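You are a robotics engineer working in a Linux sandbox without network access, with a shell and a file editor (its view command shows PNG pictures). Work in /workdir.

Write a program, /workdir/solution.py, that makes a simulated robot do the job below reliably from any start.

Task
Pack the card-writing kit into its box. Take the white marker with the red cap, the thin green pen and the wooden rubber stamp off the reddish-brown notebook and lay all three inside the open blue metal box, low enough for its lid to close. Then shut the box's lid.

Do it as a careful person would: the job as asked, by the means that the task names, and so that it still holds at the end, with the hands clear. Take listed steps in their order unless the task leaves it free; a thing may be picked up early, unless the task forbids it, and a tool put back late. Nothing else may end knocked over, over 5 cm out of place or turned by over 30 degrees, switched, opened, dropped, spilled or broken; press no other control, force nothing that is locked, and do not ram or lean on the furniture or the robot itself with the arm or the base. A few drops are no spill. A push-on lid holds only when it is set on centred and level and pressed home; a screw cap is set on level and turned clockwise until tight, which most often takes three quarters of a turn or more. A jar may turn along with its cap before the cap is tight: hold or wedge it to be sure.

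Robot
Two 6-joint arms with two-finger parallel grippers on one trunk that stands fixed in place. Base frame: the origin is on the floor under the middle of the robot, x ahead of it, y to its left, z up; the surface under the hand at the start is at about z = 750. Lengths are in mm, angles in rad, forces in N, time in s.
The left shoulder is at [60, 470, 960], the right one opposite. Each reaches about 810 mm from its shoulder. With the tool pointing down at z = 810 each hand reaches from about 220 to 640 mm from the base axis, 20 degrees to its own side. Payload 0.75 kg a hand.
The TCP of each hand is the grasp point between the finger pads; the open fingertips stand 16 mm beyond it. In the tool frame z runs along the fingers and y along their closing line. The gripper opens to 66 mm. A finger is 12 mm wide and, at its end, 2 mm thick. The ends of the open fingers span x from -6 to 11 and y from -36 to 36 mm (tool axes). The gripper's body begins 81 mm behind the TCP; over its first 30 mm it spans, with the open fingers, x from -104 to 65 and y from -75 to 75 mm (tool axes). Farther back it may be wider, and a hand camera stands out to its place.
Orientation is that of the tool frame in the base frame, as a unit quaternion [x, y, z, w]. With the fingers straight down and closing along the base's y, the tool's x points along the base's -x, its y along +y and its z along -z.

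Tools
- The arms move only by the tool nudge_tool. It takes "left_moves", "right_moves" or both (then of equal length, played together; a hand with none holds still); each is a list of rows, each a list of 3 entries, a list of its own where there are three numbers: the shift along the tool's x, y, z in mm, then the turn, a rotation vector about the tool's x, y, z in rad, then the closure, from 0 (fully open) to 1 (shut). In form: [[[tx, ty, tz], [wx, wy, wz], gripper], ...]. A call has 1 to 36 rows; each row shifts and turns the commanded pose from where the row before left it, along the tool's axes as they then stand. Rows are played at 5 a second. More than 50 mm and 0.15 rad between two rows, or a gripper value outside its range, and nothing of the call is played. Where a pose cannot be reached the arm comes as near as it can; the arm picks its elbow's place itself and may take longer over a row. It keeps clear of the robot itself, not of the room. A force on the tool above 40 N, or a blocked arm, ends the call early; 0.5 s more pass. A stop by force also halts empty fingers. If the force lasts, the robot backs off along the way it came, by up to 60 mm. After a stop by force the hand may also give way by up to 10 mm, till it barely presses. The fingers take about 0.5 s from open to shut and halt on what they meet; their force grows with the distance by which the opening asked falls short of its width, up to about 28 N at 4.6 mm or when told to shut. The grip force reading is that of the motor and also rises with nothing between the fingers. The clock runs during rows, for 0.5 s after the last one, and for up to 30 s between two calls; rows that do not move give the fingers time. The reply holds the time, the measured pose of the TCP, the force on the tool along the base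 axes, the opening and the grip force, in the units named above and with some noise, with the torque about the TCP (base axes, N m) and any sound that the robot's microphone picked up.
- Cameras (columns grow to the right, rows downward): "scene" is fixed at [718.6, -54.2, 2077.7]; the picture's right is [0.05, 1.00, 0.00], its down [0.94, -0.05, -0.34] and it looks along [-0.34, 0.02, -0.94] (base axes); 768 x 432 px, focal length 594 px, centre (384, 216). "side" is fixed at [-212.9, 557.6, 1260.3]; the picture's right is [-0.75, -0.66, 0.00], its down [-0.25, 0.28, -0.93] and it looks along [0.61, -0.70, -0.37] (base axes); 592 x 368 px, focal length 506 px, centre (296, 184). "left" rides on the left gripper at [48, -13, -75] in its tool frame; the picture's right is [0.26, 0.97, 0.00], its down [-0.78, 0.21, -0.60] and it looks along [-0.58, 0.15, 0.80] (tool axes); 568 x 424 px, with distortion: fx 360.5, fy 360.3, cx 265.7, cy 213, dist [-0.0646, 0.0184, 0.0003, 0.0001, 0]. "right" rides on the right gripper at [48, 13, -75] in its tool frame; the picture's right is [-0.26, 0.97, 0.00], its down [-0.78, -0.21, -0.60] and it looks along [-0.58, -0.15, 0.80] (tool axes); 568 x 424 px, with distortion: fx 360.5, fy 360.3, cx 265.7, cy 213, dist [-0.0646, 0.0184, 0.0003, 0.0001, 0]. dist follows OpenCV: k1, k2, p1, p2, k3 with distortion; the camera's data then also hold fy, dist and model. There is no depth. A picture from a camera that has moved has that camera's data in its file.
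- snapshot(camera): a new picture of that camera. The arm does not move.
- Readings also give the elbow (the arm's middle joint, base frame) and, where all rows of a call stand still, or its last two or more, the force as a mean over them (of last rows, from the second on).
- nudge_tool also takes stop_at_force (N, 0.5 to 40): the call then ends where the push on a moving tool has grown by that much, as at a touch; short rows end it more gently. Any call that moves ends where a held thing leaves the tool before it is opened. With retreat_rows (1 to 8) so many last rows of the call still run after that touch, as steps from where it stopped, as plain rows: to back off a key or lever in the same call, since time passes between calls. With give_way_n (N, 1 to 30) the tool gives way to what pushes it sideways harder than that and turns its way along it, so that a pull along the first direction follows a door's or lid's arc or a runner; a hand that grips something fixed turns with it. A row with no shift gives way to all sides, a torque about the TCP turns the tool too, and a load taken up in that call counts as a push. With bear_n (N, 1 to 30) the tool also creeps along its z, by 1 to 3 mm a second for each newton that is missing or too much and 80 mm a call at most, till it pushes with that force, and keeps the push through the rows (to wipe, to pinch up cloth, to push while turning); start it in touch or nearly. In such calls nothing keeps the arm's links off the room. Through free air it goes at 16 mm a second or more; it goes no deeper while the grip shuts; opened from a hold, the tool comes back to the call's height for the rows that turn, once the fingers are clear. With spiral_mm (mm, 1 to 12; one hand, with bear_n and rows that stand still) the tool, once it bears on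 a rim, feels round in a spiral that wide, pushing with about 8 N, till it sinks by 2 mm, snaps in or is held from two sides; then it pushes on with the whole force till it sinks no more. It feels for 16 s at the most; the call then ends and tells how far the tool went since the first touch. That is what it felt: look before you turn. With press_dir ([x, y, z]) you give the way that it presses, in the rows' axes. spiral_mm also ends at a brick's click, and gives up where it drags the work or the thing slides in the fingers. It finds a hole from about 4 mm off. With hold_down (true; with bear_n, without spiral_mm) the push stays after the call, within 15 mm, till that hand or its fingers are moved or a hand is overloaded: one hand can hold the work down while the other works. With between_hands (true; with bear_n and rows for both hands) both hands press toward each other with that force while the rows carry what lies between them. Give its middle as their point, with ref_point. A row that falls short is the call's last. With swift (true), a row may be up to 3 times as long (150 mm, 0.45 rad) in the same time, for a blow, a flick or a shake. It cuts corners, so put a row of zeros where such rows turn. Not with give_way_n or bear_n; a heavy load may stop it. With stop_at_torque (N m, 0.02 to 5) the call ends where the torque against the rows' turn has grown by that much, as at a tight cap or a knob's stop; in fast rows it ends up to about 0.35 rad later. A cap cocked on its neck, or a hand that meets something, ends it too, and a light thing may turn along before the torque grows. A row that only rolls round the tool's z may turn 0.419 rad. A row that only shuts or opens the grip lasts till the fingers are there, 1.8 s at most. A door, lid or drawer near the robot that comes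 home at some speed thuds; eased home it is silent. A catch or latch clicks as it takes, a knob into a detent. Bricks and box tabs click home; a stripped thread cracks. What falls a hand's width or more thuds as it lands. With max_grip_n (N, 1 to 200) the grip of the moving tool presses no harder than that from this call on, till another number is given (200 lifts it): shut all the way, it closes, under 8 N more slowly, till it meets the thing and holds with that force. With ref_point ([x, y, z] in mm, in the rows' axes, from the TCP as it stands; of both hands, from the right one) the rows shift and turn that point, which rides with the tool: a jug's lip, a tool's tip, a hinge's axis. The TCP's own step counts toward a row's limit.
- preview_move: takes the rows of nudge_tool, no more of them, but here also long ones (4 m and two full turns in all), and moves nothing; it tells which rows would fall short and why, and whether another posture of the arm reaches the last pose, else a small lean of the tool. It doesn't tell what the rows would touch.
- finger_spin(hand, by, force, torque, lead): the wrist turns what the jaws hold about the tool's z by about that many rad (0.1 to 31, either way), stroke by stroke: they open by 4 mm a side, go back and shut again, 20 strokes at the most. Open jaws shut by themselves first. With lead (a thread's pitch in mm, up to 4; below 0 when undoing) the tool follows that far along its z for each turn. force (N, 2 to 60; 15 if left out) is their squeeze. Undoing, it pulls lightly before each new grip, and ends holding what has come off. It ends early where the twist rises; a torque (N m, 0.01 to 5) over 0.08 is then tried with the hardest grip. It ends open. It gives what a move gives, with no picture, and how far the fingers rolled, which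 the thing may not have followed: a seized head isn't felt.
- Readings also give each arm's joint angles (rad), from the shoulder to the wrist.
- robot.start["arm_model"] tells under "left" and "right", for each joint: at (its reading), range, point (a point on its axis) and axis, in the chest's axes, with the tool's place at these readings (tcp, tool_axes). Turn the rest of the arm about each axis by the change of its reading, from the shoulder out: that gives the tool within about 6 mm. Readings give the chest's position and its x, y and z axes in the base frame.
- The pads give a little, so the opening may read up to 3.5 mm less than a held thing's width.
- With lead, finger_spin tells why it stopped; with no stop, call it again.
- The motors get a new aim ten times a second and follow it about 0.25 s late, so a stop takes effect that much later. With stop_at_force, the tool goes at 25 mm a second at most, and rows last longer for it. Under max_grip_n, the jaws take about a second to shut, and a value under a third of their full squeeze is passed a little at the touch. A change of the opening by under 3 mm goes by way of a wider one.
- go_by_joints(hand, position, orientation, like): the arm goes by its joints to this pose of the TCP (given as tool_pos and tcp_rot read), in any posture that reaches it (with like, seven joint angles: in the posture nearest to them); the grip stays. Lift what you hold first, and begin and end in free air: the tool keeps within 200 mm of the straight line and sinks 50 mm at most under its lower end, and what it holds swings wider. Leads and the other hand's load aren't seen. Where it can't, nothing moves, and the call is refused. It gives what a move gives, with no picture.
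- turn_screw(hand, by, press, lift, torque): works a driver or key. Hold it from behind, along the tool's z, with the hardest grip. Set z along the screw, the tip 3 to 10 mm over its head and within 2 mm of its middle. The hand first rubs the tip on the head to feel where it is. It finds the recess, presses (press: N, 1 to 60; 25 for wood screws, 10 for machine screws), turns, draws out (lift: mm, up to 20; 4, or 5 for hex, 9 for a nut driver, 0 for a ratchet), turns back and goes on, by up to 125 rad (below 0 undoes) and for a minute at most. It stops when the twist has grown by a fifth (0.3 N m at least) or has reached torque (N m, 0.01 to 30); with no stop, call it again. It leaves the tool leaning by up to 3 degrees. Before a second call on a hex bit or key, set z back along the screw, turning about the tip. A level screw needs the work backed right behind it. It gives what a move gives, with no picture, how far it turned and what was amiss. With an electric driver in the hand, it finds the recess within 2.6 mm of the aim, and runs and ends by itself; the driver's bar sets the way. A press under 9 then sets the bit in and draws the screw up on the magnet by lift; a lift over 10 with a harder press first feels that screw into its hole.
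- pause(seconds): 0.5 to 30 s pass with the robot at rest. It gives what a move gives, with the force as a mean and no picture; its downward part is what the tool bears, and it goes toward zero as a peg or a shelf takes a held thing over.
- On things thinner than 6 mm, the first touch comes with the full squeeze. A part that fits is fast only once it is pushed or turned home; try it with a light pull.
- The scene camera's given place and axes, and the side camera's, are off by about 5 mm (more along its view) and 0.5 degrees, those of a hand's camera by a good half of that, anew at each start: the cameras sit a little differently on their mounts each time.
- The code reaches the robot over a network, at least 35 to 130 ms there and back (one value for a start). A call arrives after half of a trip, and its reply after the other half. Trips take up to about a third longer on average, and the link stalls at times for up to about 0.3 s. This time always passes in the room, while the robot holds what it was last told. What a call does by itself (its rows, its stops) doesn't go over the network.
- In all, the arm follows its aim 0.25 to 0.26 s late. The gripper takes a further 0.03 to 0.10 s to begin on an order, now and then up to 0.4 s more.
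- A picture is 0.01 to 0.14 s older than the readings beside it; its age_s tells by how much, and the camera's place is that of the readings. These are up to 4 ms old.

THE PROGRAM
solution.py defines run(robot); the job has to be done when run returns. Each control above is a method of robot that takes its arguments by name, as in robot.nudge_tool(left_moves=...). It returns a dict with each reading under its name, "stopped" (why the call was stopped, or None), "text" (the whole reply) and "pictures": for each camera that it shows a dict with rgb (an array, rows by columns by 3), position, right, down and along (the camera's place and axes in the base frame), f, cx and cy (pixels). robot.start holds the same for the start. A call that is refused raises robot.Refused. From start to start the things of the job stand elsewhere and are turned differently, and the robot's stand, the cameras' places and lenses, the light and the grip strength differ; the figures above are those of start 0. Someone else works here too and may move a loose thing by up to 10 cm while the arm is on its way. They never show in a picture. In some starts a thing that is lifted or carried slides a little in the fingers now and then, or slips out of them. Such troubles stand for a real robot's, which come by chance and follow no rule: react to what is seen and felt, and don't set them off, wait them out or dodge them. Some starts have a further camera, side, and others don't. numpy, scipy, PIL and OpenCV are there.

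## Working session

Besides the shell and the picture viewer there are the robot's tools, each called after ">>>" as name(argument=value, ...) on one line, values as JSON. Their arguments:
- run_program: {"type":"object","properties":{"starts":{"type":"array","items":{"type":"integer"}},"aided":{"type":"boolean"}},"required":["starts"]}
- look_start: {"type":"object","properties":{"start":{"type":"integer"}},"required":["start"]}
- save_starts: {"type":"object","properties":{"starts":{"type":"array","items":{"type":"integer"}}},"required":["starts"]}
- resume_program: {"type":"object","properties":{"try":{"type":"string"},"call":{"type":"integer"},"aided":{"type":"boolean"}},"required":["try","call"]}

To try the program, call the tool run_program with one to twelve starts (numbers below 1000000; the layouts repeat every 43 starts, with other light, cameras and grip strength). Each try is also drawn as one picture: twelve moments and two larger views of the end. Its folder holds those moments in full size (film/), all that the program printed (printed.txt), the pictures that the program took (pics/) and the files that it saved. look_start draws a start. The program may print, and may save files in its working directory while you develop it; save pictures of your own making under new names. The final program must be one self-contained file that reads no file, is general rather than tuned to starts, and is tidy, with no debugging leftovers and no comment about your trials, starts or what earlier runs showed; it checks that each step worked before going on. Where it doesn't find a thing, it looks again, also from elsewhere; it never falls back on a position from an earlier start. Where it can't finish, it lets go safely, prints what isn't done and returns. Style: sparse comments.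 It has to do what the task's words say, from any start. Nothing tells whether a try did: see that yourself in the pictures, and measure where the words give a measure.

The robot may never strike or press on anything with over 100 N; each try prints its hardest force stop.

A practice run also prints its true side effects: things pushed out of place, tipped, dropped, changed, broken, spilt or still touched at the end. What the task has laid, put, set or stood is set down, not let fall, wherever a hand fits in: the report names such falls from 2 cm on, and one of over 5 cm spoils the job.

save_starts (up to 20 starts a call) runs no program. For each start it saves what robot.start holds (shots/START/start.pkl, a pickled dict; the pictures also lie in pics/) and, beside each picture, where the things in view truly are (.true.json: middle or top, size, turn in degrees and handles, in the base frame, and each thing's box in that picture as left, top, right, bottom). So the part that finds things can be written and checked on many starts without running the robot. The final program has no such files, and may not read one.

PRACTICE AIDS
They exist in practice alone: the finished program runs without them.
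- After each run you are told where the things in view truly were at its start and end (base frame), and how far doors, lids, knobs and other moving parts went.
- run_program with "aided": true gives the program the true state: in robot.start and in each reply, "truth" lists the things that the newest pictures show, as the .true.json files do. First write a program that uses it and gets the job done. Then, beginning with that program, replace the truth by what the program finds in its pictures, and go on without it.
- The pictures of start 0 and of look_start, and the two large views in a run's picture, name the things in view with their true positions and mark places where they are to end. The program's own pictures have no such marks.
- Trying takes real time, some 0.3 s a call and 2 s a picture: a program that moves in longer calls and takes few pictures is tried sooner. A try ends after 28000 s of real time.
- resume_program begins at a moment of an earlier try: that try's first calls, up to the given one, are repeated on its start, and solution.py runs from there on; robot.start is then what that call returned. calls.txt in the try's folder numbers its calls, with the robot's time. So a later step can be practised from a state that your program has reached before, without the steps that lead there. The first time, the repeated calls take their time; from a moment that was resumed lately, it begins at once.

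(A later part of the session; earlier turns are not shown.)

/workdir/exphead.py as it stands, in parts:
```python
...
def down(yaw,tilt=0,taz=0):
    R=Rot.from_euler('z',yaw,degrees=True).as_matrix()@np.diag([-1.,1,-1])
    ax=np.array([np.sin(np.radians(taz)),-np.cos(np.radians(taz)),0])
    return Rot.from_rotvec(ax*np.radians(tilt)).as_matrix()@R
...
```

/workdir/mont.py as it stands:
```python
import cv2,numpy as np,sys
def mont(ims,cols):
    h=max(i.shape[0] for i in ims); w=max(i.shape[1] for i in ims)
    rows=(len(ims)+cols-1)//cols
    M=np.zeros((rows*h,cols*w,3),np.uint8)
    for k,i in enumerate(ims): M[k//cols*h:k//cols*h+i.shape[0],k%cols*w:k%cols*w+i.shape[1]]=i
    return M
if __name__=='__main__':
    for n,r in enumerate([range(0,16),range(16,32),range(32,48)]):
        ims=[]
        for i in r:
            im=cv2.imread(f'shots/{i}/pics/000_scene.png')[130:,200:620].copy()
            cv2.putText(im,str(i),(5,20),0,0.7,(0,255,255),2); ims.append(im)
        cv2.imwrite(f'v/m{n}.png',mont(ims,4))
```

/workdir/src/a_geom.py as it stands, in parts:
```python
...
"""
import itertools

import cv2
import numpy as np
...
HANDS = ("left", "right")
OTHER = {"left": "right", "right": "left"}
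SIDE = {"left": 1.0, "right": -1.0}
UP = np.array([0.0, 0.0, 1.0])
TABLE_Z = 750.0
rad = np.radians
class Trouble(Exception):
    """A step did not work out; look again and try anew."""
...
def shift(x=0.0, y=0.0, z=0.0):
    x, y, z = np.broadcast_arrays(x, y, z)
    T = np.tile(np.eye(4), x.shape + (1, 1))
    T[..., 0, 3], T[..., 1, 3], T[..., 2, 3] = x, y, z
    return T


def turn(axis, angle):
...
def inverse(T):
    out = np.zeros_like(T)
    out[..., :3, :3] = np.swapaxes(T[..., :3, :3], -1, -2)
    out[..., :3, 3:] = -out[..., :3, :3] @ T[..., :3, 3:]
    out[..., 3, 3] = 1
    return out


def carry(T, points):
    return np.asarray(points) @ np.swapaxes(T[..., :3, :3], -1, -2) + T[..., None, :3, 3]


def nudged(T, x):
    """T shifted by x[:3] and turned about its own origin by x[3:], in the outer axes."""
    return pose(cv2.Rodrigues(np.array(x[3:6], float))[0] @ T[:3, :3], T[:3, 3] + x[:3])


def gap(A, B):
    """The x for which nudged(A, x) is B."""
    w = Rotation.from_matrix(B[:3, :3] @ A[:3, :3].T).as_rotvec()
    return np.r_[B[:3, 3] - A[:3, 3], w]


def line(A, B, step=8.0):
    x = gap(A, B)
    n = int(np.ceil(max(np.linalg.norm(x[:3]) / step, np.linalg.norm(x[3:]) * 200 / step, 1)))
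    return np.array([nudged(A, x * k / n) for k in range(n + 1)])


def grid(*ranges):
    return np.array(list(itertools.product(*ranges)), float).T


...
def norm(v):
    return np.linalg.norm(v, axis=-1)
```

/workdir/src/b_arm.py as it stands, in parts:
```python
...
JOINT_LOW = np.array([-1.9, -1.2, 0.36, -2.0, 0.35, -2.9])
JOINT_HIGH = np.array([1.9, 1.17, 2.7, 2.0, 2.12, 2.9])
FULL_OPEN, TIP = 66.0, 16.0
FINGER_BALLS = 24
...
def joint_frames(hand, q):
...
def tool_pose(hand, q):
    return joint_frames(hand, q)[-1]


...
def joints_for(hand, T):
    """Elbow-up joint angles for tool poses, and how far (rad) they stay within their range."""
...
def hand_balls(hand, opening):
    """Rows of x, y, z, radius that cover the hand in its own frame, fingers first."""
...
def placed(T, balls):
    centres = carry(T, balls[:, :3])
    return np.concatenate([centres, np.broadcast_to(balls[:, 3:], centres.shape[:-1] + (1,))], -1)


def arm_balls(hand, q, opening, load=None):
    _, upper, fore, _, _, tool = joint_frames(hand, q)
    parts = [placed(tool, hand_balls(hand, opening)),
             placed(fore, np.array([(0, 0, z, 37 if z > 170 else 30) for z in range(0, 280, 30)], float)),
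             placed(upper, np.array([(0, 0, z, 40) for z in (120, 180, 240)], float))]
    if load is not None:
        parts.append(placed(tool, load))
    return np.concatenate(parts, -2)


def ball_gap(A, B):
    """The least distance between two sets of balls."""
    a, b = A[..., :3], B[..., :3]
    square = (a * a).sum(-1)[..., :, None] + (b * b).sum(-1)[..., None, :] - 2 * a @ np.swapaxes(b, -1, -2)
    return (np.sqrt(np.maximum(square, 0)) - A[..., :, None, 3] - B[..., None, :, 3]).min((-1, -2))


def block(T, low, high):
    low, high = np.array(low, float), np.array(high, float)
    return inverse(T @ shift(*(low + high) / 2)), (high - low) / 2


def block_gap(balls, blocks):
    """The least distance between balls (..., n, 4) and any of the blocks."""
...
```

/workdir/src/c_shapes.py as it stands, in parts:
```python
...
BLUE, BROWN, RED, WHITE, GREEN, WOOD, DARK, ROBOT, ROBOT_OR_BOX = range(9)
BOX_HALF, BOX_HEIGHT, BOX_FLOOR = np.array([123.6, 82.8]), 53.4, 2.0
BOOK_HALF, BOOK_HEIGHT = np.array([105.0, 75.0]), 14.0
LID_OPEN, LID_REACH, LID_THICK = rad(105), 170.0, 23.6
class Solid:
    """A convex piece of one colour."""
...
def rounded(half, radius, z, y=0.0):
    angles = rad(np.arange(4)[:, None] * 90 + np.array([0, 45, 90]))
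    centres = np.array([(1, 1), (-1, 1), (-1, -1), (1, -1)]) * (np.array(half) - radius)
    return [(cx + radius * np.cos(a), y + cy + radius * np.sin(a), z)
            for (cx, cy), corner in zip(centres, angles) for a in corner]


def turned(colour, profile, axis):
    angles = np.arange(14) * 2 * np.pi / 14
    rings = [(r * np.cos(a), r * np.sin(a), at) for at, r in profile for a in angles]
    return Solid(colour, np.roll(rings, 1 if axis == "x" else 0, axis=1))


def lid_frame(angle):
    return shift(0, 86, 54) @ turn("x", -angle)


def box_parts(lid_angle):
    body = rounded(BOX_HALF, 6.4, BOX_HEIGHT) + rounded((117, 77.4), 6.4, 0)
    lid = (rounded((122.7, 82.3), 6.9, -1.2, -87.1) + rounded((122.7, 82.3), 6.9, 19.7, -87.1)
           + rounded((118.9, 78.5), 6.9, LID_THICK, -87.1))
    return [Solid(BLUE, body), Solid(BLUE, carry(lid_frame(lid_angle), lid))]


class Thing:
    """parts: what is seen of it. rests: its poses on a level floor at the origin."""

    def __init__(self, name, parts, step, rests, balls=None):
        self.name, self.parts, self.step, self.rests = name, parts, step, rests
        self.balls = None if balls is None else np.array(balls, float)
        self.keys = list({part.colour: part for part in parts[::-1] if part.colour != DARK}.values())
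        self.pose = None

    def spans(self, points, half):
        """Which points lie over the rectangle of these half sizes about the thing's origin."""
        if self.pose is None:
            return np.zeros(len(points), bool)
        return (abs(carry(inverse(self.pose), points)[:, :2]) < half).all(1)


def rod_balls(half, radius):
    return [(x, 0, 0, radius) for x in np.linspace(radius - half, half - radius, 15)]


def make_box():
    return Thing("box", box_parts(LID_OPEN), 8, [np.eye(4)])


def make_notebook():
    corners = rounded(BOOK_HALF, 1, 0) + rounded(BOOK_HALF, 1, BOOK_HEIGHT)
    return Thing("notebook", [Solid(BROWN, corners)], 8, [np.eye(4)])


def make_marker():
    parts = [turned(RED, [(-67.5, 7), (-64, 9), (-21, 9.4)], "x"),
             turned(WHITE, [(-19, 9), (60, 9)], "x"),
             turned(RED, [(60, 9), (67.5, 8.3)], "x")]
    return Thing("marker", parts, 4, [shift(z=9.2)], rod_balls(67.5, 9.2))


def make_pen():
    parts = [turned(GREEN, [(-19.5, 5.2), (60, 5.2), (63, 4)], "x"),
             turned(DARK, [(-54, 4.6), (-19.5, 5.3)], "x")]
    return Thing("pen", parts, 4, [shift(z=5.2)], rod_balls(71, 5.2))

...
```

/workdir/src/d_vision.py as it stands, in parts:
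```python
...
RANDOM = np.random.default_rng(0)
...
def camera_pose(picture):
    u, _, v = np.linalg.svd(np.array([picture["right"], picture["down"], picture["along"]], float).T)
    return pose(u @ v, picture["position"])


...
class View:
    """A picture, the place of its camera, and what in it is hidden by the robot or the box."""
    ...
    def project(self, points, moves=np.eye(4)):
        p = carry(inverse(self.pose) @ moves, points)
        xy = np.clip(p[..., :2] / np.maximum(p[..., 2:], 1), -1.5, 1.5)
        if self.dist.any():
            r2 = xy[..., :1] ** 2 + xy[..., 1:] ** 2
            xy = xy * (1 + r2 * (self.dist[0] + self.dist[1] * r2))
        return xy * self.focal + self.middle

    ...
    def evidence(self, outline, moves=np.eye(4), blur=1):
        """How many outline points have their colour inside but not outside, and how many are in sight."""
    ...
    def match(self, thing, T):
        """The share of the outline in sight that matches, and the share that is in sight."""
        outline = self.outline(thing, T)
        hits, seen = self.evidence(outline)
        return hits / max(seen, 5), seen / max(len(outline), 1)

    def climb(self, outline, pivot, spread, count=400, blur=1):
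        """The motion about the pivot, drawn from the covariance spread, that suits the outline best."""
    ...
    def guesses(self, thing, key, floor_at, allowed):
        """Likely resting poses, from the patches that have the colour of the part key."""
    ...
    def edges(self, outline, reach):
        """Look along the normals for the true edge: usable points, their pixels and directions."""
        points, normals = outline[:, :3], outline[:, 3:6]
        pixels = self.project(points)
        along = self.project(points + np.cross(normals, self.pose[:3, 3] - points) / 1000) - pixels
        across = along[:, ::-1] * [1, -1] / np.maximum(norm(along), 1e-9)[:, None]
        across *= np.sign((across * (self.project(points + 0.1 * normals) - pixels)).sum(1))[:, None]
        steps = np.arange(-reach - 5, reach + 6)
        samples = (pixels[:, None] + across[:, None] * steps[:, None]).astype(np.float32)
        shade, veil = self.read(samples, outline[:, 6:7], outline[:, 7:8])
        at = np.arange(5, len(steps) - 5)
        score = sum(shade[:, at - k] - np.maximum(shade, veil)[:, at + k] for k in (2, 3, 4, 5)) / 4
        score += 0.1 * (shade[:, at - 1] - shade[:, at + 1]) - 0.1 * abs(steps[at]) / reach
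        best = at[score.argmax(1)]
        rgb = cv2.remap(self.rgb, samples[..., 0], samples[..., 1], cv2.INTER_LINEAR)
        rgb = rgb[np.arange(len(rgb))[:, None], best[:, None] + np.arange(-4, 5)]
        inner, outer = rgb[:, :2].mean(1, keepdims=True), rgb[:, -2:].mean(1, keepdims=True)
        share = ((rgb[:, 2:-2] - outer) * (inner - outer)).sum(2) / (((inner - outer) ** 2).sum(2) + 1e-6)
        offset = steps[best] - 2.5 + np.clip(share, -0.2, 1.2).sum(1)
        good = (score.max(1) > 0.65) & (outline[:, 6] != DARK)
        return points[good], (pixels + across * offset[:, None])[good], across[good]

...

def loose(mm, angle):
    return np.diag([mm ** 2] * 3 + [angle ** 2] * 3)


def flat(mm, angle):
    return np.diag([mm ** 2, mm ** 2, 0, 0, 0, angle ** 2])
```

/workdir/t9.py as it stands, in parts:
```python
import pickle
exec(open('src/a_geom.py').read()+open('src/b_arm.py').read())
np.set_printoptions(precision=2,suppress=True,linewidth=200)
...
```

```bash
cd /workdir; python3 - <<'E'
s=open('src/a_geom.py').read()
s=s.replace('''    return pose(cv2.Rodrigues(np.array(x[3:6], float))[0] @ T[:3, :3], T[:3, 3] + x[:3])
''','''    out = T.copy()
    out[..., :3, :3] = cv2.Rodrigues(np.array(x[3:], float))[0] @ T[..., :3, :3]
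    out[..., :3, 3] += x[:3]
    return out


def moved(T, offset):
    return shift(offset[..., 0], offset[..., 1], offset[..., 2]) @ T
''')
s+='''

def loose(mm, angle):
    """The covariance of a pose that is unsure in every way."""
    return np.diag([mm ** 2] * 3 + [angle ** 2] * 3)


def flat(mm, angle):
    """The covariance of a pose that rests on a level floor."""
    return np.diag([mm ** 2, mm ** 2, 0, 0, 0, angle ** 2])


DOWN = turn("y", np.pi)
'''
open('src/a_geom.py','w').write(s)
s=open('src/d_vision.py').read()
s=s[:s.index("\n\ndef loose(")]
s=s.replace('''        points, normals = outline[:, :3], outline[:, 3:6]
        pixels = self.project(points)
        along''','''        points, normals = outline[:, :3], outline[:, 3:6]
        pixels = self.project(points)
        if not len(points):
            return points, pixels, pixels
        along''')
open('src/d_vision.py','w').write(s)

s=open('src/b_arm.py').read()
a=s.index("def arm_balls(");b=s.index("def ball_gap(")
s=s[:a]+'''def link_balls(hand, q):
    _, upper, fore, _, _, _ = joint_frames(hand, q)
    on_fore = np.array([(0, 0, z, 37 if z > 170 else 30) for z in range(0, 280, 30)], float)
    on_upper = np.array([(0, 0, z, 40) for z in (0, 60, 120, 180, 240)], float)
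    return np.concatenate([placed(fore, on_fore), placed(upper, on_upper)], -2)


'''+s[b:]
open('src/b_arm.py','w').write(s)

s=open('src/c_shapes.py').read()
a=s.index("class Thing:")
s=s[:a]+'''class Thing:
    """parts: what is seen of it. rests: its poses on a level floor. step: spacing of outline points."""

    def __init__(self, name, parts, step, rests):
        self.name, self.step, self.rests, self.parts = name, step, rests, parts
        self.keys = list({part.colour: part for part in parts[::-1] if part.colour != DARK}.values())
        self.pose = None

    def spans(self, points, half):
        """Which points lie over the rectangle of these half sizes about the thing's origin."""
        if self.pose is None:
            return np.zeros(len(points), bool)
        return (abs(carry(inverse(self.pose), points)[..., :2]) < half).all(-1)


Grip = namedtuple("Grip", "pose width cost")


def from_above(tilt, flip, depth):
    """The tool's pose with the origin between its pads, depth beyond the TCP."""
    return turn("y", rad(tilt)) @ DOWN @ turn("z", rad(flip)) @ shift(x=-PAD_MIDDLE, z=-depth)


class Rod(Thing):
    """A pen along its x axis. picks: grips where it lies. takes: grips beside another hand's."""

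    def __init__(self, name, parts, half, radius):
        super().__init__(name, parts, 4, [shift(z=radius)])
        self.balls = np.array([(x, 0, 0, radius) for x in np.linspace(radius - half, half - radius, 13)])
        self.lying = [(shift(z=radius) @ turn("x", rad(roll)), abs(roll) / 6) for roll in (0, -12, 12, -24, 24)]
        self.picks, self.takes = [], []
        for at, tilt, flip in itertools.product((0, -15, 15, -30, 30), (0, -15, 15, -30, 30), (0, 180)):
            depth = TIP - (radius - 6 * abs(np.sin(rad(tilt)))) / np.cos(rad(tilt))
            self.picks.append(Grip(shift(at) @ from_above(tilt, flip, depth), 2 * radius,
                                   abs(tilt) / 4 + abs(at) / 15))
        for at, tilt, flip, roll in itertools.product((-45, -32, 32, 45), (0, -15, 15), (0, 180),
                                                      (-105, -85, 85, 105)):
            self.takes.append(Grip(turn("x", rad(roll)) @ shift(at) @ from_above(tilt, flip, 6), 2 * radius,
                                   abs(tilt) / 8 + abs(at) / 15))

    def regarded(self, grip):
        """The same grip, with the rod's frame rolled so that the tool comes from above."""
        return turn("x", -np.arctan2(grip[1, 2], -grip[2, 2])) @ grip


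class Stamp(Thing):
    """Its origin is under the base, x runs along the base and z toward the knob."""

    def __init__(self):
        knob = [(38, 7.6), (45, 10), (55, 14), (62, 15.2), (68, 14), (73, 10.8), (76.5, 6), (78, 1)]
        parts = [Solid(WOOD, rounded((31, 16), 2, 1) + rounded((31, 16), 2, 19)),
                 turned(WOOD, [(19, 7.5), (38, 7.5)], "z"), turned(WOOD, knob, "z")]
        self.lying = [(shift(z=16) @ turn("x", rad(roll)) @ shift(z=-39), 0) for roll in (-90, 90)]
        super().__init__("stamp", parts, 4, [np.eye(4), shift(z=16) @ turn("x", rad(91)),
                                             shift(z=29) @ turn("y", rad(111)) @ shift(z=-19)])
        self.balls = np.array([(x, y, 9.5, 10.5) for x in (-22, -7, 7, 22) for y in (-7, 7)]
                              + [(0, 0, 26, 7.5), (0, 0, 36, 7.5), (0, 0, 47, 10.5), (0, 0, 62, 15.5)])
        self.picks, self.takes = [], []
        for yaw, tilt, roll, flip in itertools.product((0, 90), (0, -15, 15, -30, 30), (0, -15, 15), (0, 180)):
            self.picks.append(Grip(shift(z=62) @ turn("z", rad(yaw)) @ turn("x", rad(roll)) @ from_above(tilt, flip, 3),
                                   30, abs(tilt) / 5 + abs(roll) / 4 + yaw / 20))
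        for (at, width), side, tilt, flip in itertools.product(((33, 15), (62, 30)), (0, 90, 180, 270),
                                                               (0, -15, 15, -28, 28), (0, 180)):
            grip = Grip(shift(z=at) @ turn("z", rad(side)) @ turn("x", rad(90)) @ turn("z", rad(90))
                        @ from_above(tilt, flip, 2), width, abs(tilt) / 8 + (at - 33) / 3)
            self.picks.append(grip)
            if side % 180 == 0:
                self.takes.append(grip)

    def regarded(self, grip):
        return grip


def make_items():
    marker = [turned(RED, [(-67.5, 7), (-64, 9), (-21, 9.4)], "x"), turned(WHITE, [(-19, 9), (60, 9)], "x"),
              turned(RED, [(60, 9), (67.5, 8.3)], "x")]
    pen = [turned(GREEN, [(-19.5, 5.2), (60, 5.2), (63, 4)], "x"), turned(DARK, [(-54, 4.6), (-19.5, 5.3)], "x")]
    return [Rod("marker", marker, 67.5, 9.2), Rod("pen", pen, 71, 5.2), Stamp()]
'''
open('src/c_shapes.py','w').write(s)
s=open('src/a_geom.py').read().replace("import itertools\n","import itertools\nfrom collections import namedtuple\n");open('src/a_geom.py','w').write(s)
s=open('src/b_arm.py').read().replace("FULL_OPEN, TIP = 66.0, 16.0","FULL_OPEN, TIP, PAD_MIDDLE = 66.0, 16.0, 2.5");open('src/b_arm.py','w').write(s)
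E
cat > src/e_world.py <<'E'

# ---------------------------------------------------------------- what lies where

class World:
    def __init__(self):
        self.box = Thing("box", box_parts(LID_OPEN), 8, [np.eye(4)])
        corners = rounded(BOOK_HALF, 1, 0) + rounded(BOOK_HALF, 1, BOOK_HEIGHT)
        self.notebook = Thing("notebook", [Solid(BROWN, corners)], 8, [np.eye(4)])
        self.items = make_items()
        self.lid_angle = LID_OPEN
        self.held, self.last_seen = set(), {}
        self.keep_out = []

    def known(self):
        return [t for t in [self.box, self.notebook] + self.items if t.pose is not None and t not in self.held]

    def floor_at(self, point):
        if self.box.spans([point], BOX_HALF)[0]:
            return TABLE_Z + BOX_FLOOR
        return TABLE_Z + BOOK_HEIGHT * self.notebook.spans([point], BOOK_HALF)[0]

    def packed(self, item):
        if item.pose is None or item in self.held:
            return False
        balls = placed(item.pose, item.balls)
        return self.box.spans(balls[:, :3], BOX_HALF).all() and balls[:, 2:].sum(1).max() < TABLE_Z + BOX_HEIGHT

    def blocks(self, lid=True):
        """What the arms keep clear of, but for the floor and the loose items."""
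        (a, b), h, T = BOX_HALF, BOX_HEIGHT, self.box.pose
        blocks = [block(np.eye(4), (-300, -620, 0), (168, 620, 835))] + self.keep_out
        if T is not None:
            blocks += [block(T, (-a, -b, 0), (a, 4 - b, h)), block(T, (-a, b - 4, 0), (a, b + 4, h)),
                       block(T, (-a, -b, 0), (5 - a, b, h)), block(T, (a - 5, -b, 0), (a, b, h))]
            blocks += [block(T @ lid_frame(self.lid_angle), (-a, -176, -1), (a, 0, 27))] * lid
        return blocks

    def fence(self):
        """Other things stand around the work, so the room beyond and beside the notebook is left alone."""
        corners = carry(self.notebook.pose, self.notebook.parts[0].corners)
        low, high = corners.min(0), corners.max(0)
        self.keep_out = [block(np.eye(4), (high[0] + 60, low[1], 0), (1500, 1000, 1100)),
                         block(np.eye(4), (0, high[1] + 150, 0), (1500, 1000, 900))]

    def search_area(self, thing, radius):
        def allowed(points):
            near = norm(points[:, :2] - self.last_seen.get(thing, (400, 0, 0))[:2]) < radius
            return near & (points[:, 0] > 170) & (block_gap(np.c_[points, 0 * near][:, None], self.keep_out) > 0)
        return allowed

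    def locate(self, view, thing, radius=200):
        """Confirm the thing where it was, or find it anew. False if this view doesn't show it."""
        options, hidden = [], False
        if thing.pose is not None:
            hidden = view.match(thing, thing.pose)[1] < 0.25
            if not hidden:
                options.append(view.settle(thing, thing.pose))
        if not options or view.match(thing, options[0])[0] < 0.72:
            floor_at = self.floor_at if thing in self.items else lambda point: TABLE_Z
            allowed = self.search_area(thing, radius)
            options += [view.settle(thing, T) for key in thing.keys for T in view.guesses(thing, key, floor_at, allowed)]
        best, found = 0.35 if hidden else 0.12, None
        for T in options:
            share, in_sight = view.match(thing, T)
            merit = (share - 0.4) * np.sqrt(in_sight) * (1 if T[2, 2] > 0.9 else 0.8)
            if merit > best and in_sight > 0.2:
                best, found = merit, T
        if found is not None:
            self.last_seen[thing] = found[:3, 3]
        if found is not None or not hidden:
            thing.pose = found
        return found is not None

    def survey(self, view, radius=200):
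        """Update everything from a picture of the fixed camera."""
        for thing in (self.box, self.notebook):
            before = thing.pose
            if self.locate(view, thing, 450):
                view.fit([thing], [flat(5, rad(3))])
            elif before is not None:
                thing.pose = before
        if self.notebook.pose is not None and not self.keep_out:
            self.fence()
            self.last_seen.update({item: self.notebook.pose[:3, 3] for item in self.items})
        for item in self.items:
            if item not in self.held:
                before = item.pose if self.packed(item) else None
                if not self.locate(view, item, radius) and before is not None:
                    item.pose = before

    def align(self, view, expected, spread, wanted=()):
        """The true pose and spread of the hand whose camera took this view, or None if too little
        of the known things is in it. The wanted items are looked for anew."""
        things, start = self.known(), view.pose
        outline = np.concatenate([view.outline(thing, thing.pose) for thing in things])
        back = inverse(view.climb(outline, expected[:3, 3], spread, 800, 2))
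        view.pose = back @ start
        hits, seen = view.evidence(outline)
        if hits < 8 or hits < 0.4 * seen:
            view.pose = start
            return None
        for item in wanted:
            self.locate(view, item)
        things = [thing for thing in self.known() if view.match(thing, thing.pose)[0] > 0.4]
        spreads = [flat(3, rad(3)) if thing in self.items else flat(1.5, rad(0.7)) for thing in things]
        return view.fit(things, spreads, (back @ expected, expected, spread))
E
cat > src/f_rig.py <<'E'

# ---------------------------------------------------------------- driving the arms

FRICTION = rad([0.22, 0.85, 0.6, 0.25, 0.35, 0.35])


class Arm:
    """The true tool pose is the reading nudged by error, which the hand's camera measures.
    aim is the commanded posture: it has to lead the joints by their friction."""

    def __init__(self, hand, start):
        self.hand, self.opening = hand, FULL_OPEN
        self.load, self.grip = None, None
        self.error, self.spread = np.zeros(6), loose(12, rad(3))
        self.read(start)
        self.aim, self.measured_at = self.q, self.reading
        self.mount = inverse(self.reading) @ camera_pose(start["pictures"][hand])

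    def read(self, reply):
        self.reading = pose(Rotation.from_quat(reply[self.hand + "_tcp_rot"]).as_matrix(),
                            reply[self.hand + "_tool_pos"])
        self.q = joints_for(self.hand, self.reading)[0]
        self.width = reply[self.hand + "_grip_width"]

    @property
    def pose(self):
        return nudged(self.reading, self.error)

    def pose_at(self, q):
        return nudged(tool_pose(self.hand, q), self.error)

    def joints(self, T):
        return joints_for(self.hand, nudged(T, -self.error))

    def balls(self, q, opening):
        links = link_balls(self.hand, q) + np.r_[self.error[:3], 0]
        return np.concatenate([placed(self.pose_at(q), hand_balls(self.hand, opening)), links], -2)

    def doubt(self):
        x = gap(self.measured_at, self.reading)
        far, turned_by = norm(x[:3]), norm(x[3:])
        return self.spread + loose(1.5 + 0.015 * far + 2 * turned_by, 0.006 + 3e-5 * far + 0.01 * turned_by)


class Rig:
    def __init__(self, robot):
        self.robot = robot
        self.arms = {hand: Arm(hand, robot.start) for hand in HANDS}
        self.heard = ""

    def other(self, arm):
        return self.arms[OTHER[arm.hand]]

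    def play(self, arm, aims):
        poses = tool_pose(arm.hand, np.vstack([arm.aim, aims]))
        steps = inverse(poses[:-1]) @ poses[1:]
        turns = Rotation.from_matrix(steps[:, :3, :3]).as_rotvec()
        closure = float(np.clip(1 - arm.opening / FULL_OPEN, 0, 1))
        rows = [[step[:3, 3].round(3).tolist(), w.round(6).tolist(), closure] for step, w in zip(steps, turns)]
        for first in range(0, len(rows), 36):
            reply = self.robot.nudge_tool(**{arm.hand + "_moves": rows[first:first + 36]})
            for each in self.arms.values():
                each.read(reply)
            self.heard = reply["text"]
            if reply["stopped"]:
                arm.aim = arm.q
                raise Trouble(f"the {arm.hand} arm stopped: {reply['stopped']}")
        arm.aim = aims[-1]

    def follow(self, arm, path, speed):
        """Lead the joints along a fine path through free air, speed mm a row at the most."""
        aims, lead = [arm.aim], np.clip(arm.aim - arm.q, -FRICTION, FRICTION)
        for before, q in zip(np.vstack([arm.q, path]), path):
            lead = np.clip(lead + 8 * (q - before), -FRICTION, FRICTION)
            aims.append(q + lead)
        aims = np.array(aims)
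        poses = tool_pose(arm.hand, aims)
        turns = Rotation.from_matrix((inverse(poses[:-1]) @ poses[1:])[:, :3, :3]).magnitude()
        way = np.r_[0, np.maximum(norm(np.diff(poses[:, :3, 3], axis=0)), 300 * turns).cumsum()]
        rows = int(np.ceil(way[-1] / speed)) + 2
        pace = np.minimum(np.minimum(np.arange(1, rows + 1), np.arange(rows, 0, -1)), 3).cumsum()
        marks = way[-1] * np.r_[pace, pace[-1]] / pace[-1]
        self.play(arm, np.stack([np.interp(marks, way, joint) for joint in aims.T], 1))
        arm.aim = arm.q + np.clip(arm.aim - arm.q, -FRICTION, FRICTION)

    def settle(self, arm, goal, within):
        for _ in range(4):
            miss = gap(arm.pose, goal)
            if norm(miss[:3]) < within and norm(miss[3:]) < within / 100:
                return
            if norm(miss[:3]) > 30:
                break
            self.follow(arm, arm.joints(goal[None])[0], 12)
        if norm(gap(arm.pose, goal)[:3]) > within + 6:
            raise Trouble(f"the {arm.hand} hand did not get to its place")

    def glide(self, arm, goals, within=None, speed=16):
        """Take the tool along straight lines through the goals."""
        corners = [arm.pose] + list(goals)
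        path, margin = arm.joints(np.concatenate([line(a, b)[1:] for a, b in zip(corners, corners[1:])]))
        if margin.min() < -0.08:
            raise Trouble(f"the {arm.hand} arm doesn't reach there")
        self.follow(arm, path, speed)
        if within:
            self.settle(arm, goals[-1], within)

    def push_aim(self, arm, offset):
        aim = joints_for(arm.hand, moved(tool_pose(arm.hand, arm.aim), offset))[0]
        self.play(arm, np.array([aim, aim]))

    def feel_down(self, arm, most):
        """Step down until the hand stalls, then take the pressure off. False if nothing was met."""
        lag = 0.0
        for _ in range(int(np.ceil(most / 3)) + 2):
            before = arm.reading[2, 3]
            self.push_aim(arm, -3 * UP)
            lost = 3 - (before - arm.reading[2, 3])
            lag = lag + lost if lost > 0.9 else 0.0
            if lag > 3.6 and lost > 2:
                self.push_aim(arm, (lag + 1) * UP)
                return True
        return False

    def set_opening(self, arm, opening):
        arm.opening = min(opening, FULL_OPEN)
        self.play(arm, np.array([arm.aim] * 3))

    def view(self, camera, box):
        picture = self.robot.snapshot(camera=camera)["pictures"][camera]
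        if camera in HANDS:
            arm = self.arms[camera]
            view = View(picture, box)
            view.pose = arm.pose @ arm.mount
            return view
        return View(picture, box, np.concatenate([arm.balls(arm.q, arm.width) for arm in self.arms.values()]))
E
cat > src/g_plan.py <<'E'

# ---------------------------------------------------------------- planning

AMPLE = 26.0
PASS_COST = 7.0
Move = namedtuple("Move", "score pose way index")
Pass = namedtuple("Pass", "score giver_pose take")


def backed(T, way, distance):
    return moved(T, np.multiply.outer(distance, way))


class Planner:
    """Scores are the room that a move leaves, in mm and up to AMPLE, less what speaks against it."""

    def __init__(self, rig, world):
        self.rig, self.world = rig, world

    def room(self, arm, q, opening, item=None, grip=None, low=False, others=None, lid=True):
        """item is being handled, and held if grip is given; low lets the fingers down to the floor."""
        balls = arm.balls(q, opening)
        floor = (balls[..., FINGER_BALLS:, 2] - balls[..., FINGER_BALLS:, 3]).min(-1) - TABLE_Z - 35
        balls[..., :FINGER_BALLS, 3] -= 7
        if grip is not None:
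            load = placed(arm.pose_at(q) @ inverse(grip), item.balls - [0, 0, 0, 10])
            balls = np.concatenate([balls, load], -2)
        room = np.minimum(floor, block_gap(balls, self.world.blocks(lid)))
        if not low:
            room = np.minimum(room, (balls[..., 2] - balls[..., 3]).min(-1) - TABLE_Z - BOOK_HEIGHT)
        for thing in self.world.items:
            if thing is not item and thing in self.world.known():
                near = balls[..., :FINGER_BALLS + 18, :] if low else balls
                room = np.minimum(room, ball_gap(near, placed(thing.pose, thing.balls)) + 4)
        return room if others is None else np.minimum(room, ball_gap(balls, others))

    def comfort(self, arm, poses, *state, **options):
        q, margin = arm.joints(poses)
        score = np.full(margin.shape, -200.0)
        fit = margin > 0.02
        if fit.any():
            score[fit] = (np.minimum(self.room(arm, q[fit], *state, **options), AMPLE)
                          - 50 * np.maximum(0.16 - margin[fit], 0))
        return score

    def ranked(self, arm, poses, costs, depths, *state):
        """The best of these tool poses, each with the best way to come at it."""
        there = self.comfort(arm, poses, *state, low=True)
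        top = np.argsort(costs - there)[:25]
        axial = -poses[top, :3, 2]
        ways = np.stack([axial * 0 + UP, (axial + UP) / norm(axial + UP)[:, None], axial], 1)
        along = moved(poses[top, None, None], ways[:, :, None] * np.array(depths)[:, None])
        score = np.minimum(self.comfort(arm, along, *state, low=True).min(2) + 3, there[top, None])
        best = (score - [0, 0.5, 1]).argmax(1)
        moves = [Move(score[n, w] - costs[k], poses[k], ways[n, w], k) for n, (k, w) in enumerate(zip(top, best))]
        return sorted(moves, key=lambda move: -move.score)

    def picks(self, arm, item):
        poses = item.pose @ np.array([grip.pose for grip in item.picks])
        tips = carry(poses, [(PAD_MIDDLE, y, TIP) for y in (-20, 20)])[..., 2].min(1)
        sound = (poses[:, 2, 2] < -0.8) & (tips > self.world.floor_at(item.pose[:3, 3]) - 3)
        costs = np.array([grip.cost for grip in item.picks]) + 500 * ~sound
        return self.ranked(arm, poses, costs, (25, 50, 80), opening_for(item.picks[0]), item)

    def spots(self, item):
        """Poses in which the item may lie in the box, and their costs."""
        rod = isinstance(item, Rod)
        if rod:
            x, y, yaw = grid((-32, 0, 32), range(-54, 55, 9), (0, 180, -18, 18, 162, 198))
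        else:
            x, y, yaw = grid(range(-66, 67, 22), range(-33, 34, 11), range(0, 360, 30))
        level = self.world.box.pose @ shift(x, y, BOX_FLOOR) @ turn("z", rad(yaw))
        balls = placed(level @ item.lying[0][0], item.balls)
        inside = abs(carry(inverse(self.world.box.pose), balls[..., :3])[..., :2])
        to_wall = (BOX_HALF - 6 - inside - balls[..., 3:]).min((1, 2))
        costs = 0.6 * np.maximum(16 - to_wall, 0) - rod * 0.22 * (inside[..., 1].min(1) - 40)
        for other in self.world.items:
            if other is not item and self.world.packed(other):
                apart = ball_gap(balls, placed(other.pose, other.balls))
                costs += np.clip(8 - apart, 0, 12) + 6 * (apart < 0) + rod * 0.1 * np.maximum(apart - 12, 0)
        keep = to_wall > 6
        return (np.concatenate([level[keep] @ rest for rest, _ in item.lying]),
                np.concatenate([costs[keep] + cost for _, cost in item.lying]))

    def placing(self, arm, item, grip, spots):
        poses, costs = spots[0] @ grip.pose, spots[1]
        upright = poses[:, 2, 2] < -0.78
        if not upright.any():
            return Move(-200, None, None, None)
        return self.ranked(arm, poses[upright], costs[upright], (25, 55, 90, 140), grip.width + 10, item, grip.pose)[0]

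    def hands_apart(self, giver, grip, takes):
        """The room between the two hands while the taker comes in and the giver goes away."""
        taker = self.rig.other(giver)
        steps = shift(z=-np.array([0, 15, 35]))[:, None]
        holding = placed(grip.pose, hand_balls(giver.hand, grip.width))
        leaving = placed(grip.pose @ steps, hand_balls(giver.hand, grip.width + 16))
        poses = np.array([take.pose for take in takes])
        coming = placed(poses @ steps, hand_balls(taker.hand, opening_for(takes[0])))
        taken = placed(poses, hand_balls(taker.hand, takes[0].width))
        return np.minimum(ball_gap(coming, holding), ball_gap(taken, leaving)).min(0)

    def passing(self, giver, item, grip, onward):
        """Where the hands best meet; onward scores how well each take can then be set down."""
        taker = self.rig.other(giver)
        apart = self.hands_apart(giver, grip, item.takes)
        worth = {k: min(AMPLE, 1.6 * apart[k] + 6, onward(take) + 4) - take.cost
                 for k, take in enumerate(item.takes) if apart[k] > 2}
        x, y, z, yaw, roll = grid((300, 345, 390), (-50, 0, 50), (880, 930, 980, 1030),
                                  (0, -25, 25, 180, 155, 205), (-55, -42, -30, 30, 42, 55))
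        middle = item.balls[:, :3].mean(0)
        places = shift(x, y, z) @ turn("z", rad(yaw)) @ turn("x", rad(roll)) @ shift(*-middle)
        giving = self.comfort(giver, places @ grip.pose, grip.width, item, grip.pose)
        costs = (z - 880) / 40 + abs(x - 360) / 40
        top = np.argsort(costs - giving)[:150]
        best = Pass(-200, None, None)
        for k in sorted(worth, key=worth.get, reverse=True)[:8]:
            take = item.takes[k]
            poses = places[top] @ take.pose @ shift(z=-np.array([0, 70]))[:, None]
            taking = self.comfort(taker, poses, opening_for(take), item).min(0)
            looks_down = -(poses[0] @ taker.mount)[:, 2, 2]
            score = np.minimum(giving[top], taking) - costs[top] - 8 * (1 - looks_down) + worth[k] - AMPLE + 4
            if score.max() > best.score:
                best = Pass(score.max(), places[top[score.argmax()]] @ grip.pose, take)
        return best

    def onward(self, arm, item, spots):
        known = {}

        def score(take):
            grip = take._replace(pose=item.regarded(take.pose))
            key = (grip.pose.round(2) + 0.0).tobytes()
            if key not in known:
                known[key] = self.placing(arm, item, grip, spots).score
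            return known[key]
        return score

    def fetching(self, item):
        """The arm and pick that start the best way into the box, and the pass that follows, if any."""
        spots, best = self.spots(item), (-np.inf,)
        for arm in self.rig.arms.values():
            onward = self.onward(self.rig.other(arm), item, spots)
            for pick in self.picks(arm, item)[:10]:
                if pick.score < -5 or 1.5 * pick.score + AMPLE < best[0]:
                    break
                grip = item.picks[pick.index]
                rest, meeting = self.placing(arm, item, grip, spots).score, None
                if rest < AMPLE - PASS_COST - 4:
                    option = self.passing(arm, item, grip, onward)
                    if option.score - PASS_COST > rest:
                        rest, meeting = option.score - PASS_COST, option
                if rest > -25 and 1.5 * pick.score + rest > best[0]:
                    best = 1.5 * pick.score + rest, arm, pick, meeting
        if len(best) == 1:
            raise Trouble(f"no hand gets the {item.name} into the box")
        return best[1:]

    def route(self, arm, goal, handled=None):
        """A fine joint path to the goal that keeps clear of everything."""
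        other = self.rig.other(arm)
        others = other.balls(other.q, other.width)
        if other.load:
            others = np.vstack([others, placed(other.pose @ inverse(other.grip.pose), other.load.balls)])
        state = (max(arm.width, arm.opening), arm.load or handled, arm.grip and arm.grip.pose)
        start, (end, margin) = arm.q, arm.joints(goal)
        if margin < -0.03:
            raise Trouble(f"the {arm.hand} arm doesn't reach there")
        ends = self.room(arm, np.array([start, end]), *state, others=others)

        def through(vias, count):
            t = np.linspace(0, 1, count)[:, None]
            a, b = vias[..., :1, :], vias[..., 1:, :]
            return (1 - t) ** 3 * start + 3 * t * (1 - t) * ((1 - t) * a + t * b) + t ** 3 * end

        def judge(vias):
            q = through(vias, 36)
            tips = tool_pose(arm.hand, q)[..., :3, 3]
            way = np.concatenate([0 * tips[:, :1, 0], norm(np.diff(tips, axis=1)).cumsum(1)], 1)
            wanted = np.minimum(np.minimum(ends[0] + 0.3 * way, ends[1] + 0.3 * (way[:, -1:] - way)), 35)
            lack = np.maximum(wanted - self.room(arm, q, *state, others=others), 0)
            beyond = np.maximum(np.maximum(JOINT_LOW - q, q - JOINT_HIGH) - 0.03, 0).max((1, 2))
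            off_table = np.maximum(280 - tips[..., 0], 0).mean(1) * bool(arm.load)
            length = way[:, -1] + 60 * norm(np.diff(q, axis=1)).sum(1)
            return length + 25 * lack.max(1) + 100 * lack.mean(1) + 5000 * beyond + 5 * off_table, lack.max(1)

        straight = start + np.outer([1 / 3, 2 / 3], end - start)
        best = straight
        if judge(best[None])[1][0] > 4:
            raised = [straight + [0, -back, -up, 0, up + back, 0] for back in (0, 0.2, 0.5) for up in (0, 0.2, 0.45)]
            trials = np.array(raised)
            for scale in (0.3, 0.25, 0.2, 0.15, 0.1, 0.07, 0.05, 0.03):
                cost, lack = judge(trials)
                best, short = trials[cost.argmin()], lack[cost.argmin()]
                trials = np.concatenate([best[None], best + RANDOM.normal(0, scale, (40, 2, 6))])
            if short > 22:
                raise Trouble(f"the {arm.hand} arm finds no free way")
        return through(best, 100)[1:]


def opening_for(grip):
    return min(grip.width + 28, FULL_OPEN)
E
cat > src/h_job.py <<'E'

# ---------------------------------------------------------------- the job

class Job:
    def __init__(self, robot):
        self.rig, self.world = Rig(robot), World()
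        self.planner = Planner(self.rig, self.world)

    def travel(self, arm, goal, within=None, handled=None):
        self.rig.follow(arm, self.planner.route(arm, goal, handled), 26 if arm.load else 36)
        if within:
            self.rig.settle(arm, goal, within)

    def park(self, arm):
        """Wait beside the work, out of the fixed camera's way and with the hand's camera on it."""
        side = SIDE[arm.hand]
        goal = shift(215, 300 * side, 1070) @ turn("z", -side * rad(55)) @ DOWN
        if norm(gap(arm.pose, goal)[:3]) > 45:
            self.travel(arm, goal)

    def survey(self, radius=200):
        self.world.survey(self.rig.view("scene", self.world.box), radius)

    def look(self, arm, wanted=()):
        """Take a picture with the hand's camera and learn from it where that hand truly is."""
        view = self.rig.view(arm.hand, self.world.box)
        fitted = self.world.align(view, arm.pose, arm.doubt(), wanted)
        if fitted:
            arm.error, arm.spread, arm.measured_at = gap(arm.reading, fitted[0]), fitted[1], arm.reading
        return view, bool(fitted)

    def hold(self, arm, item, grip):
        """Shut the fingers and check that the item is between them."""
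        self.rig.set_opening(arm, 0)
        if not grip.width - 6 < arm.width < grip.width + 6:
            return False
        arm.load, arm.grip = item, grip._replace(pose=item.regarded(grip.pose))
        self.world.held.add(item)
        return True

    def check_hold(self, arm):
        if arm.width < 3:
            raise Trouble(f"the {arm.load.name} slipped out")

    def pick(self, arm, item, move):
        rig, grip = self.rig, item.picks[move.index]
        self.park(rig.other(arm))
        arm.opening = opening_for(grip)
        self.travel(arm, backed(move.pose, move.way, 80))
        self.survey()
        for height in (32, 5):
            planned = move.pose @ inverse(grip.pose)
            if not self.look(arm, [item])[1] or item.pose is None:
                raise Trouble(f"the {item.name} is not where it was")
            x = gap(planned, item.pose)
            if norm(x[:3]) > 14 or norm(x[3:]) > rad(14):
                raise Trouble(f"the {item.name} has moved")
            move = move._replace(pose=item.pose @ grip.pose)
            rig.glide(arm, [backed(move.pose, move.way, height + 20), backed(move.pose, move.way, height)][height > 5:],
                      within=2.5 if height > 5 else None)
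        floor = self.world.floor_at(item.pose[:3, 3])
        if carry(move.pose, [(PAD_MIDDLE, 0, TIP)])[0, 2] < floor + 5:
            rig.feel_down(arm, 12)
        else:
            rig.glide(arm, [move.pose], within=2.5)
        if not self.hold(arm, item, grip):
            rig.set_opening(arm, opening_for(grip))
            rig.glide(arm, [backed(arm.pose, move.way, 80)])
            raise Trouble(f"the fingers missed the {item.name}")
        rig.glide(arm, [backed(arm.pose, UP, 10), backed(backed(arm.pose, UP, 10), move.way, 65)])
        self.check_hold(arm)

    def measure_load(self, giver, taker):
        """Find the held item in the picture of the other hand's camera."""
        item = giver.load
        item.pose = giver.pose @ inverse(giver.grip.pose)
        view, _ = self.look(taker)
        expected = item.pose
        T = view.climb(view.outline(item, expected), giver.pose[:3, 3], loose(6, rad(5)), 800) @ expected
        item.pose = T
        view.fit([item], [loose(5, rad(5))])
        share, in_sight = view.match(item, item.pose)
        if share < 0.5 or in_sight < 0.15:
            item.pose = expected
            return False
        giver.grip = giver.grip._replace(pose=inverse(item.pose) @ giver.pose)
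        return True

    def pass_over(self, giver, meeting):
        rig, item, take = self.rig, giver.load, meeting.take
        taker = rig.other(giver)
        self.travel(giver, meeting.giver_pose)
        self.check_hold(giver)
        taker.opening = FULL_OPEN
        self.travel(taker, giver.pose @ inverse(giver.grip.pose) @ take.pose @ shift(z=-70))
        for distance in (32, 0):
            self.check_hold(giver)
            self.measure_load(giver, taker)
            taker.opening = opening_for(take)
            rig.glide(taker, [item.pose @ take.pose @ shift(z=-distance)], within=2)
        if not self.hold(taker, item, take):
            rig.set_opening(taker, opening_for(take))
            rig.glide(taker, [taker.pose @ shift(z=-70)])
            raise Trouble(f"the {taker.hand} hand missed the {item.name}")
        width, giver.load, giver.grip = giver.grip.width, None, None
        rig.set_opening(giver, width + 16)
        rig.glide(giver, [giver.pose @ shift(z=-70)])
        self.check_hold(taker)
        self.park(giver)
        return taker

    def place(self, arm):
        rig, item = self.rig, arm.load
        move = self.planner.placing(arm, item, arm.grip, self.planner.spots(item))
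        self.travel(arm, backed(move.pose, move.way, 140))
        self.check_hold(arm)
        self.survey()
        self.look(arm)
        rig.glide(arm, [backed(move.pose, move.way, 75)], within=3)
        above = backed(move.pose, UP, 10)
        rig.glide(arm, [backed(above, move.way, 15), above])
        self.check_hold(arm)
        rig.feel_down(arm, 18)
        width, item.pose = arm.grip.width, move.pose @ inverse(arm.grip.pose)
        arm.load, arm.grip = None, None
        self.world.held.discard(item)
        self.world.last_seen[item] = item.pose[:3, 3]
        rig.set_opening(arm, width + 10)
        rig.glide(arm, [backed(arm.pose, UP, 20), backed(move.pose, move.way, 90), backed(move.pose, move.way, 140)])

    def overview(self):
        for arm in self.rig.arms.values():
            self.park(arm)
        self.survey()
        for arm in self.rig.arms.values():
            self.look(arm)

    def pack(self, item):
        arm, move, meeting = self.planner.fetching(item)
        self.pick(arm, item, move)
        if meeting:
            arm = self.pass_over(arm, meeting)
        self.place(arm)


def run(robot):
    job = Job(robot)
    job.overview()
    for item in job.world.items:
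        job.pack(item)
        job.overview()
E
cat > lib.py <<'E'
import glob
exec(compile(''.join(open(f).read() for f in sorted(glob.glob('/workdir/src/*.py'))),'all.py','exec'))
open('/workdir/all.py','w').write(''.join(open(f).read() for f in sorted(glob.glob('/workdir/src/*.py'))))
import dev,time,pickle
from mont import mont
np.set_printoptions(precision=1,suppress=True,linewidth=200)
NAMES={'box':'cash box','notebook':'notebook','marker':'marker pen','pen':'pen','stamp':'rubber stamp'}
def truepose(name,T):
    t=T[NAMES[name]];c=t['centre'];y=rad(t['yaw'])
    if name=='box':return shift(c[0],c[1],750)@turn('z',y)
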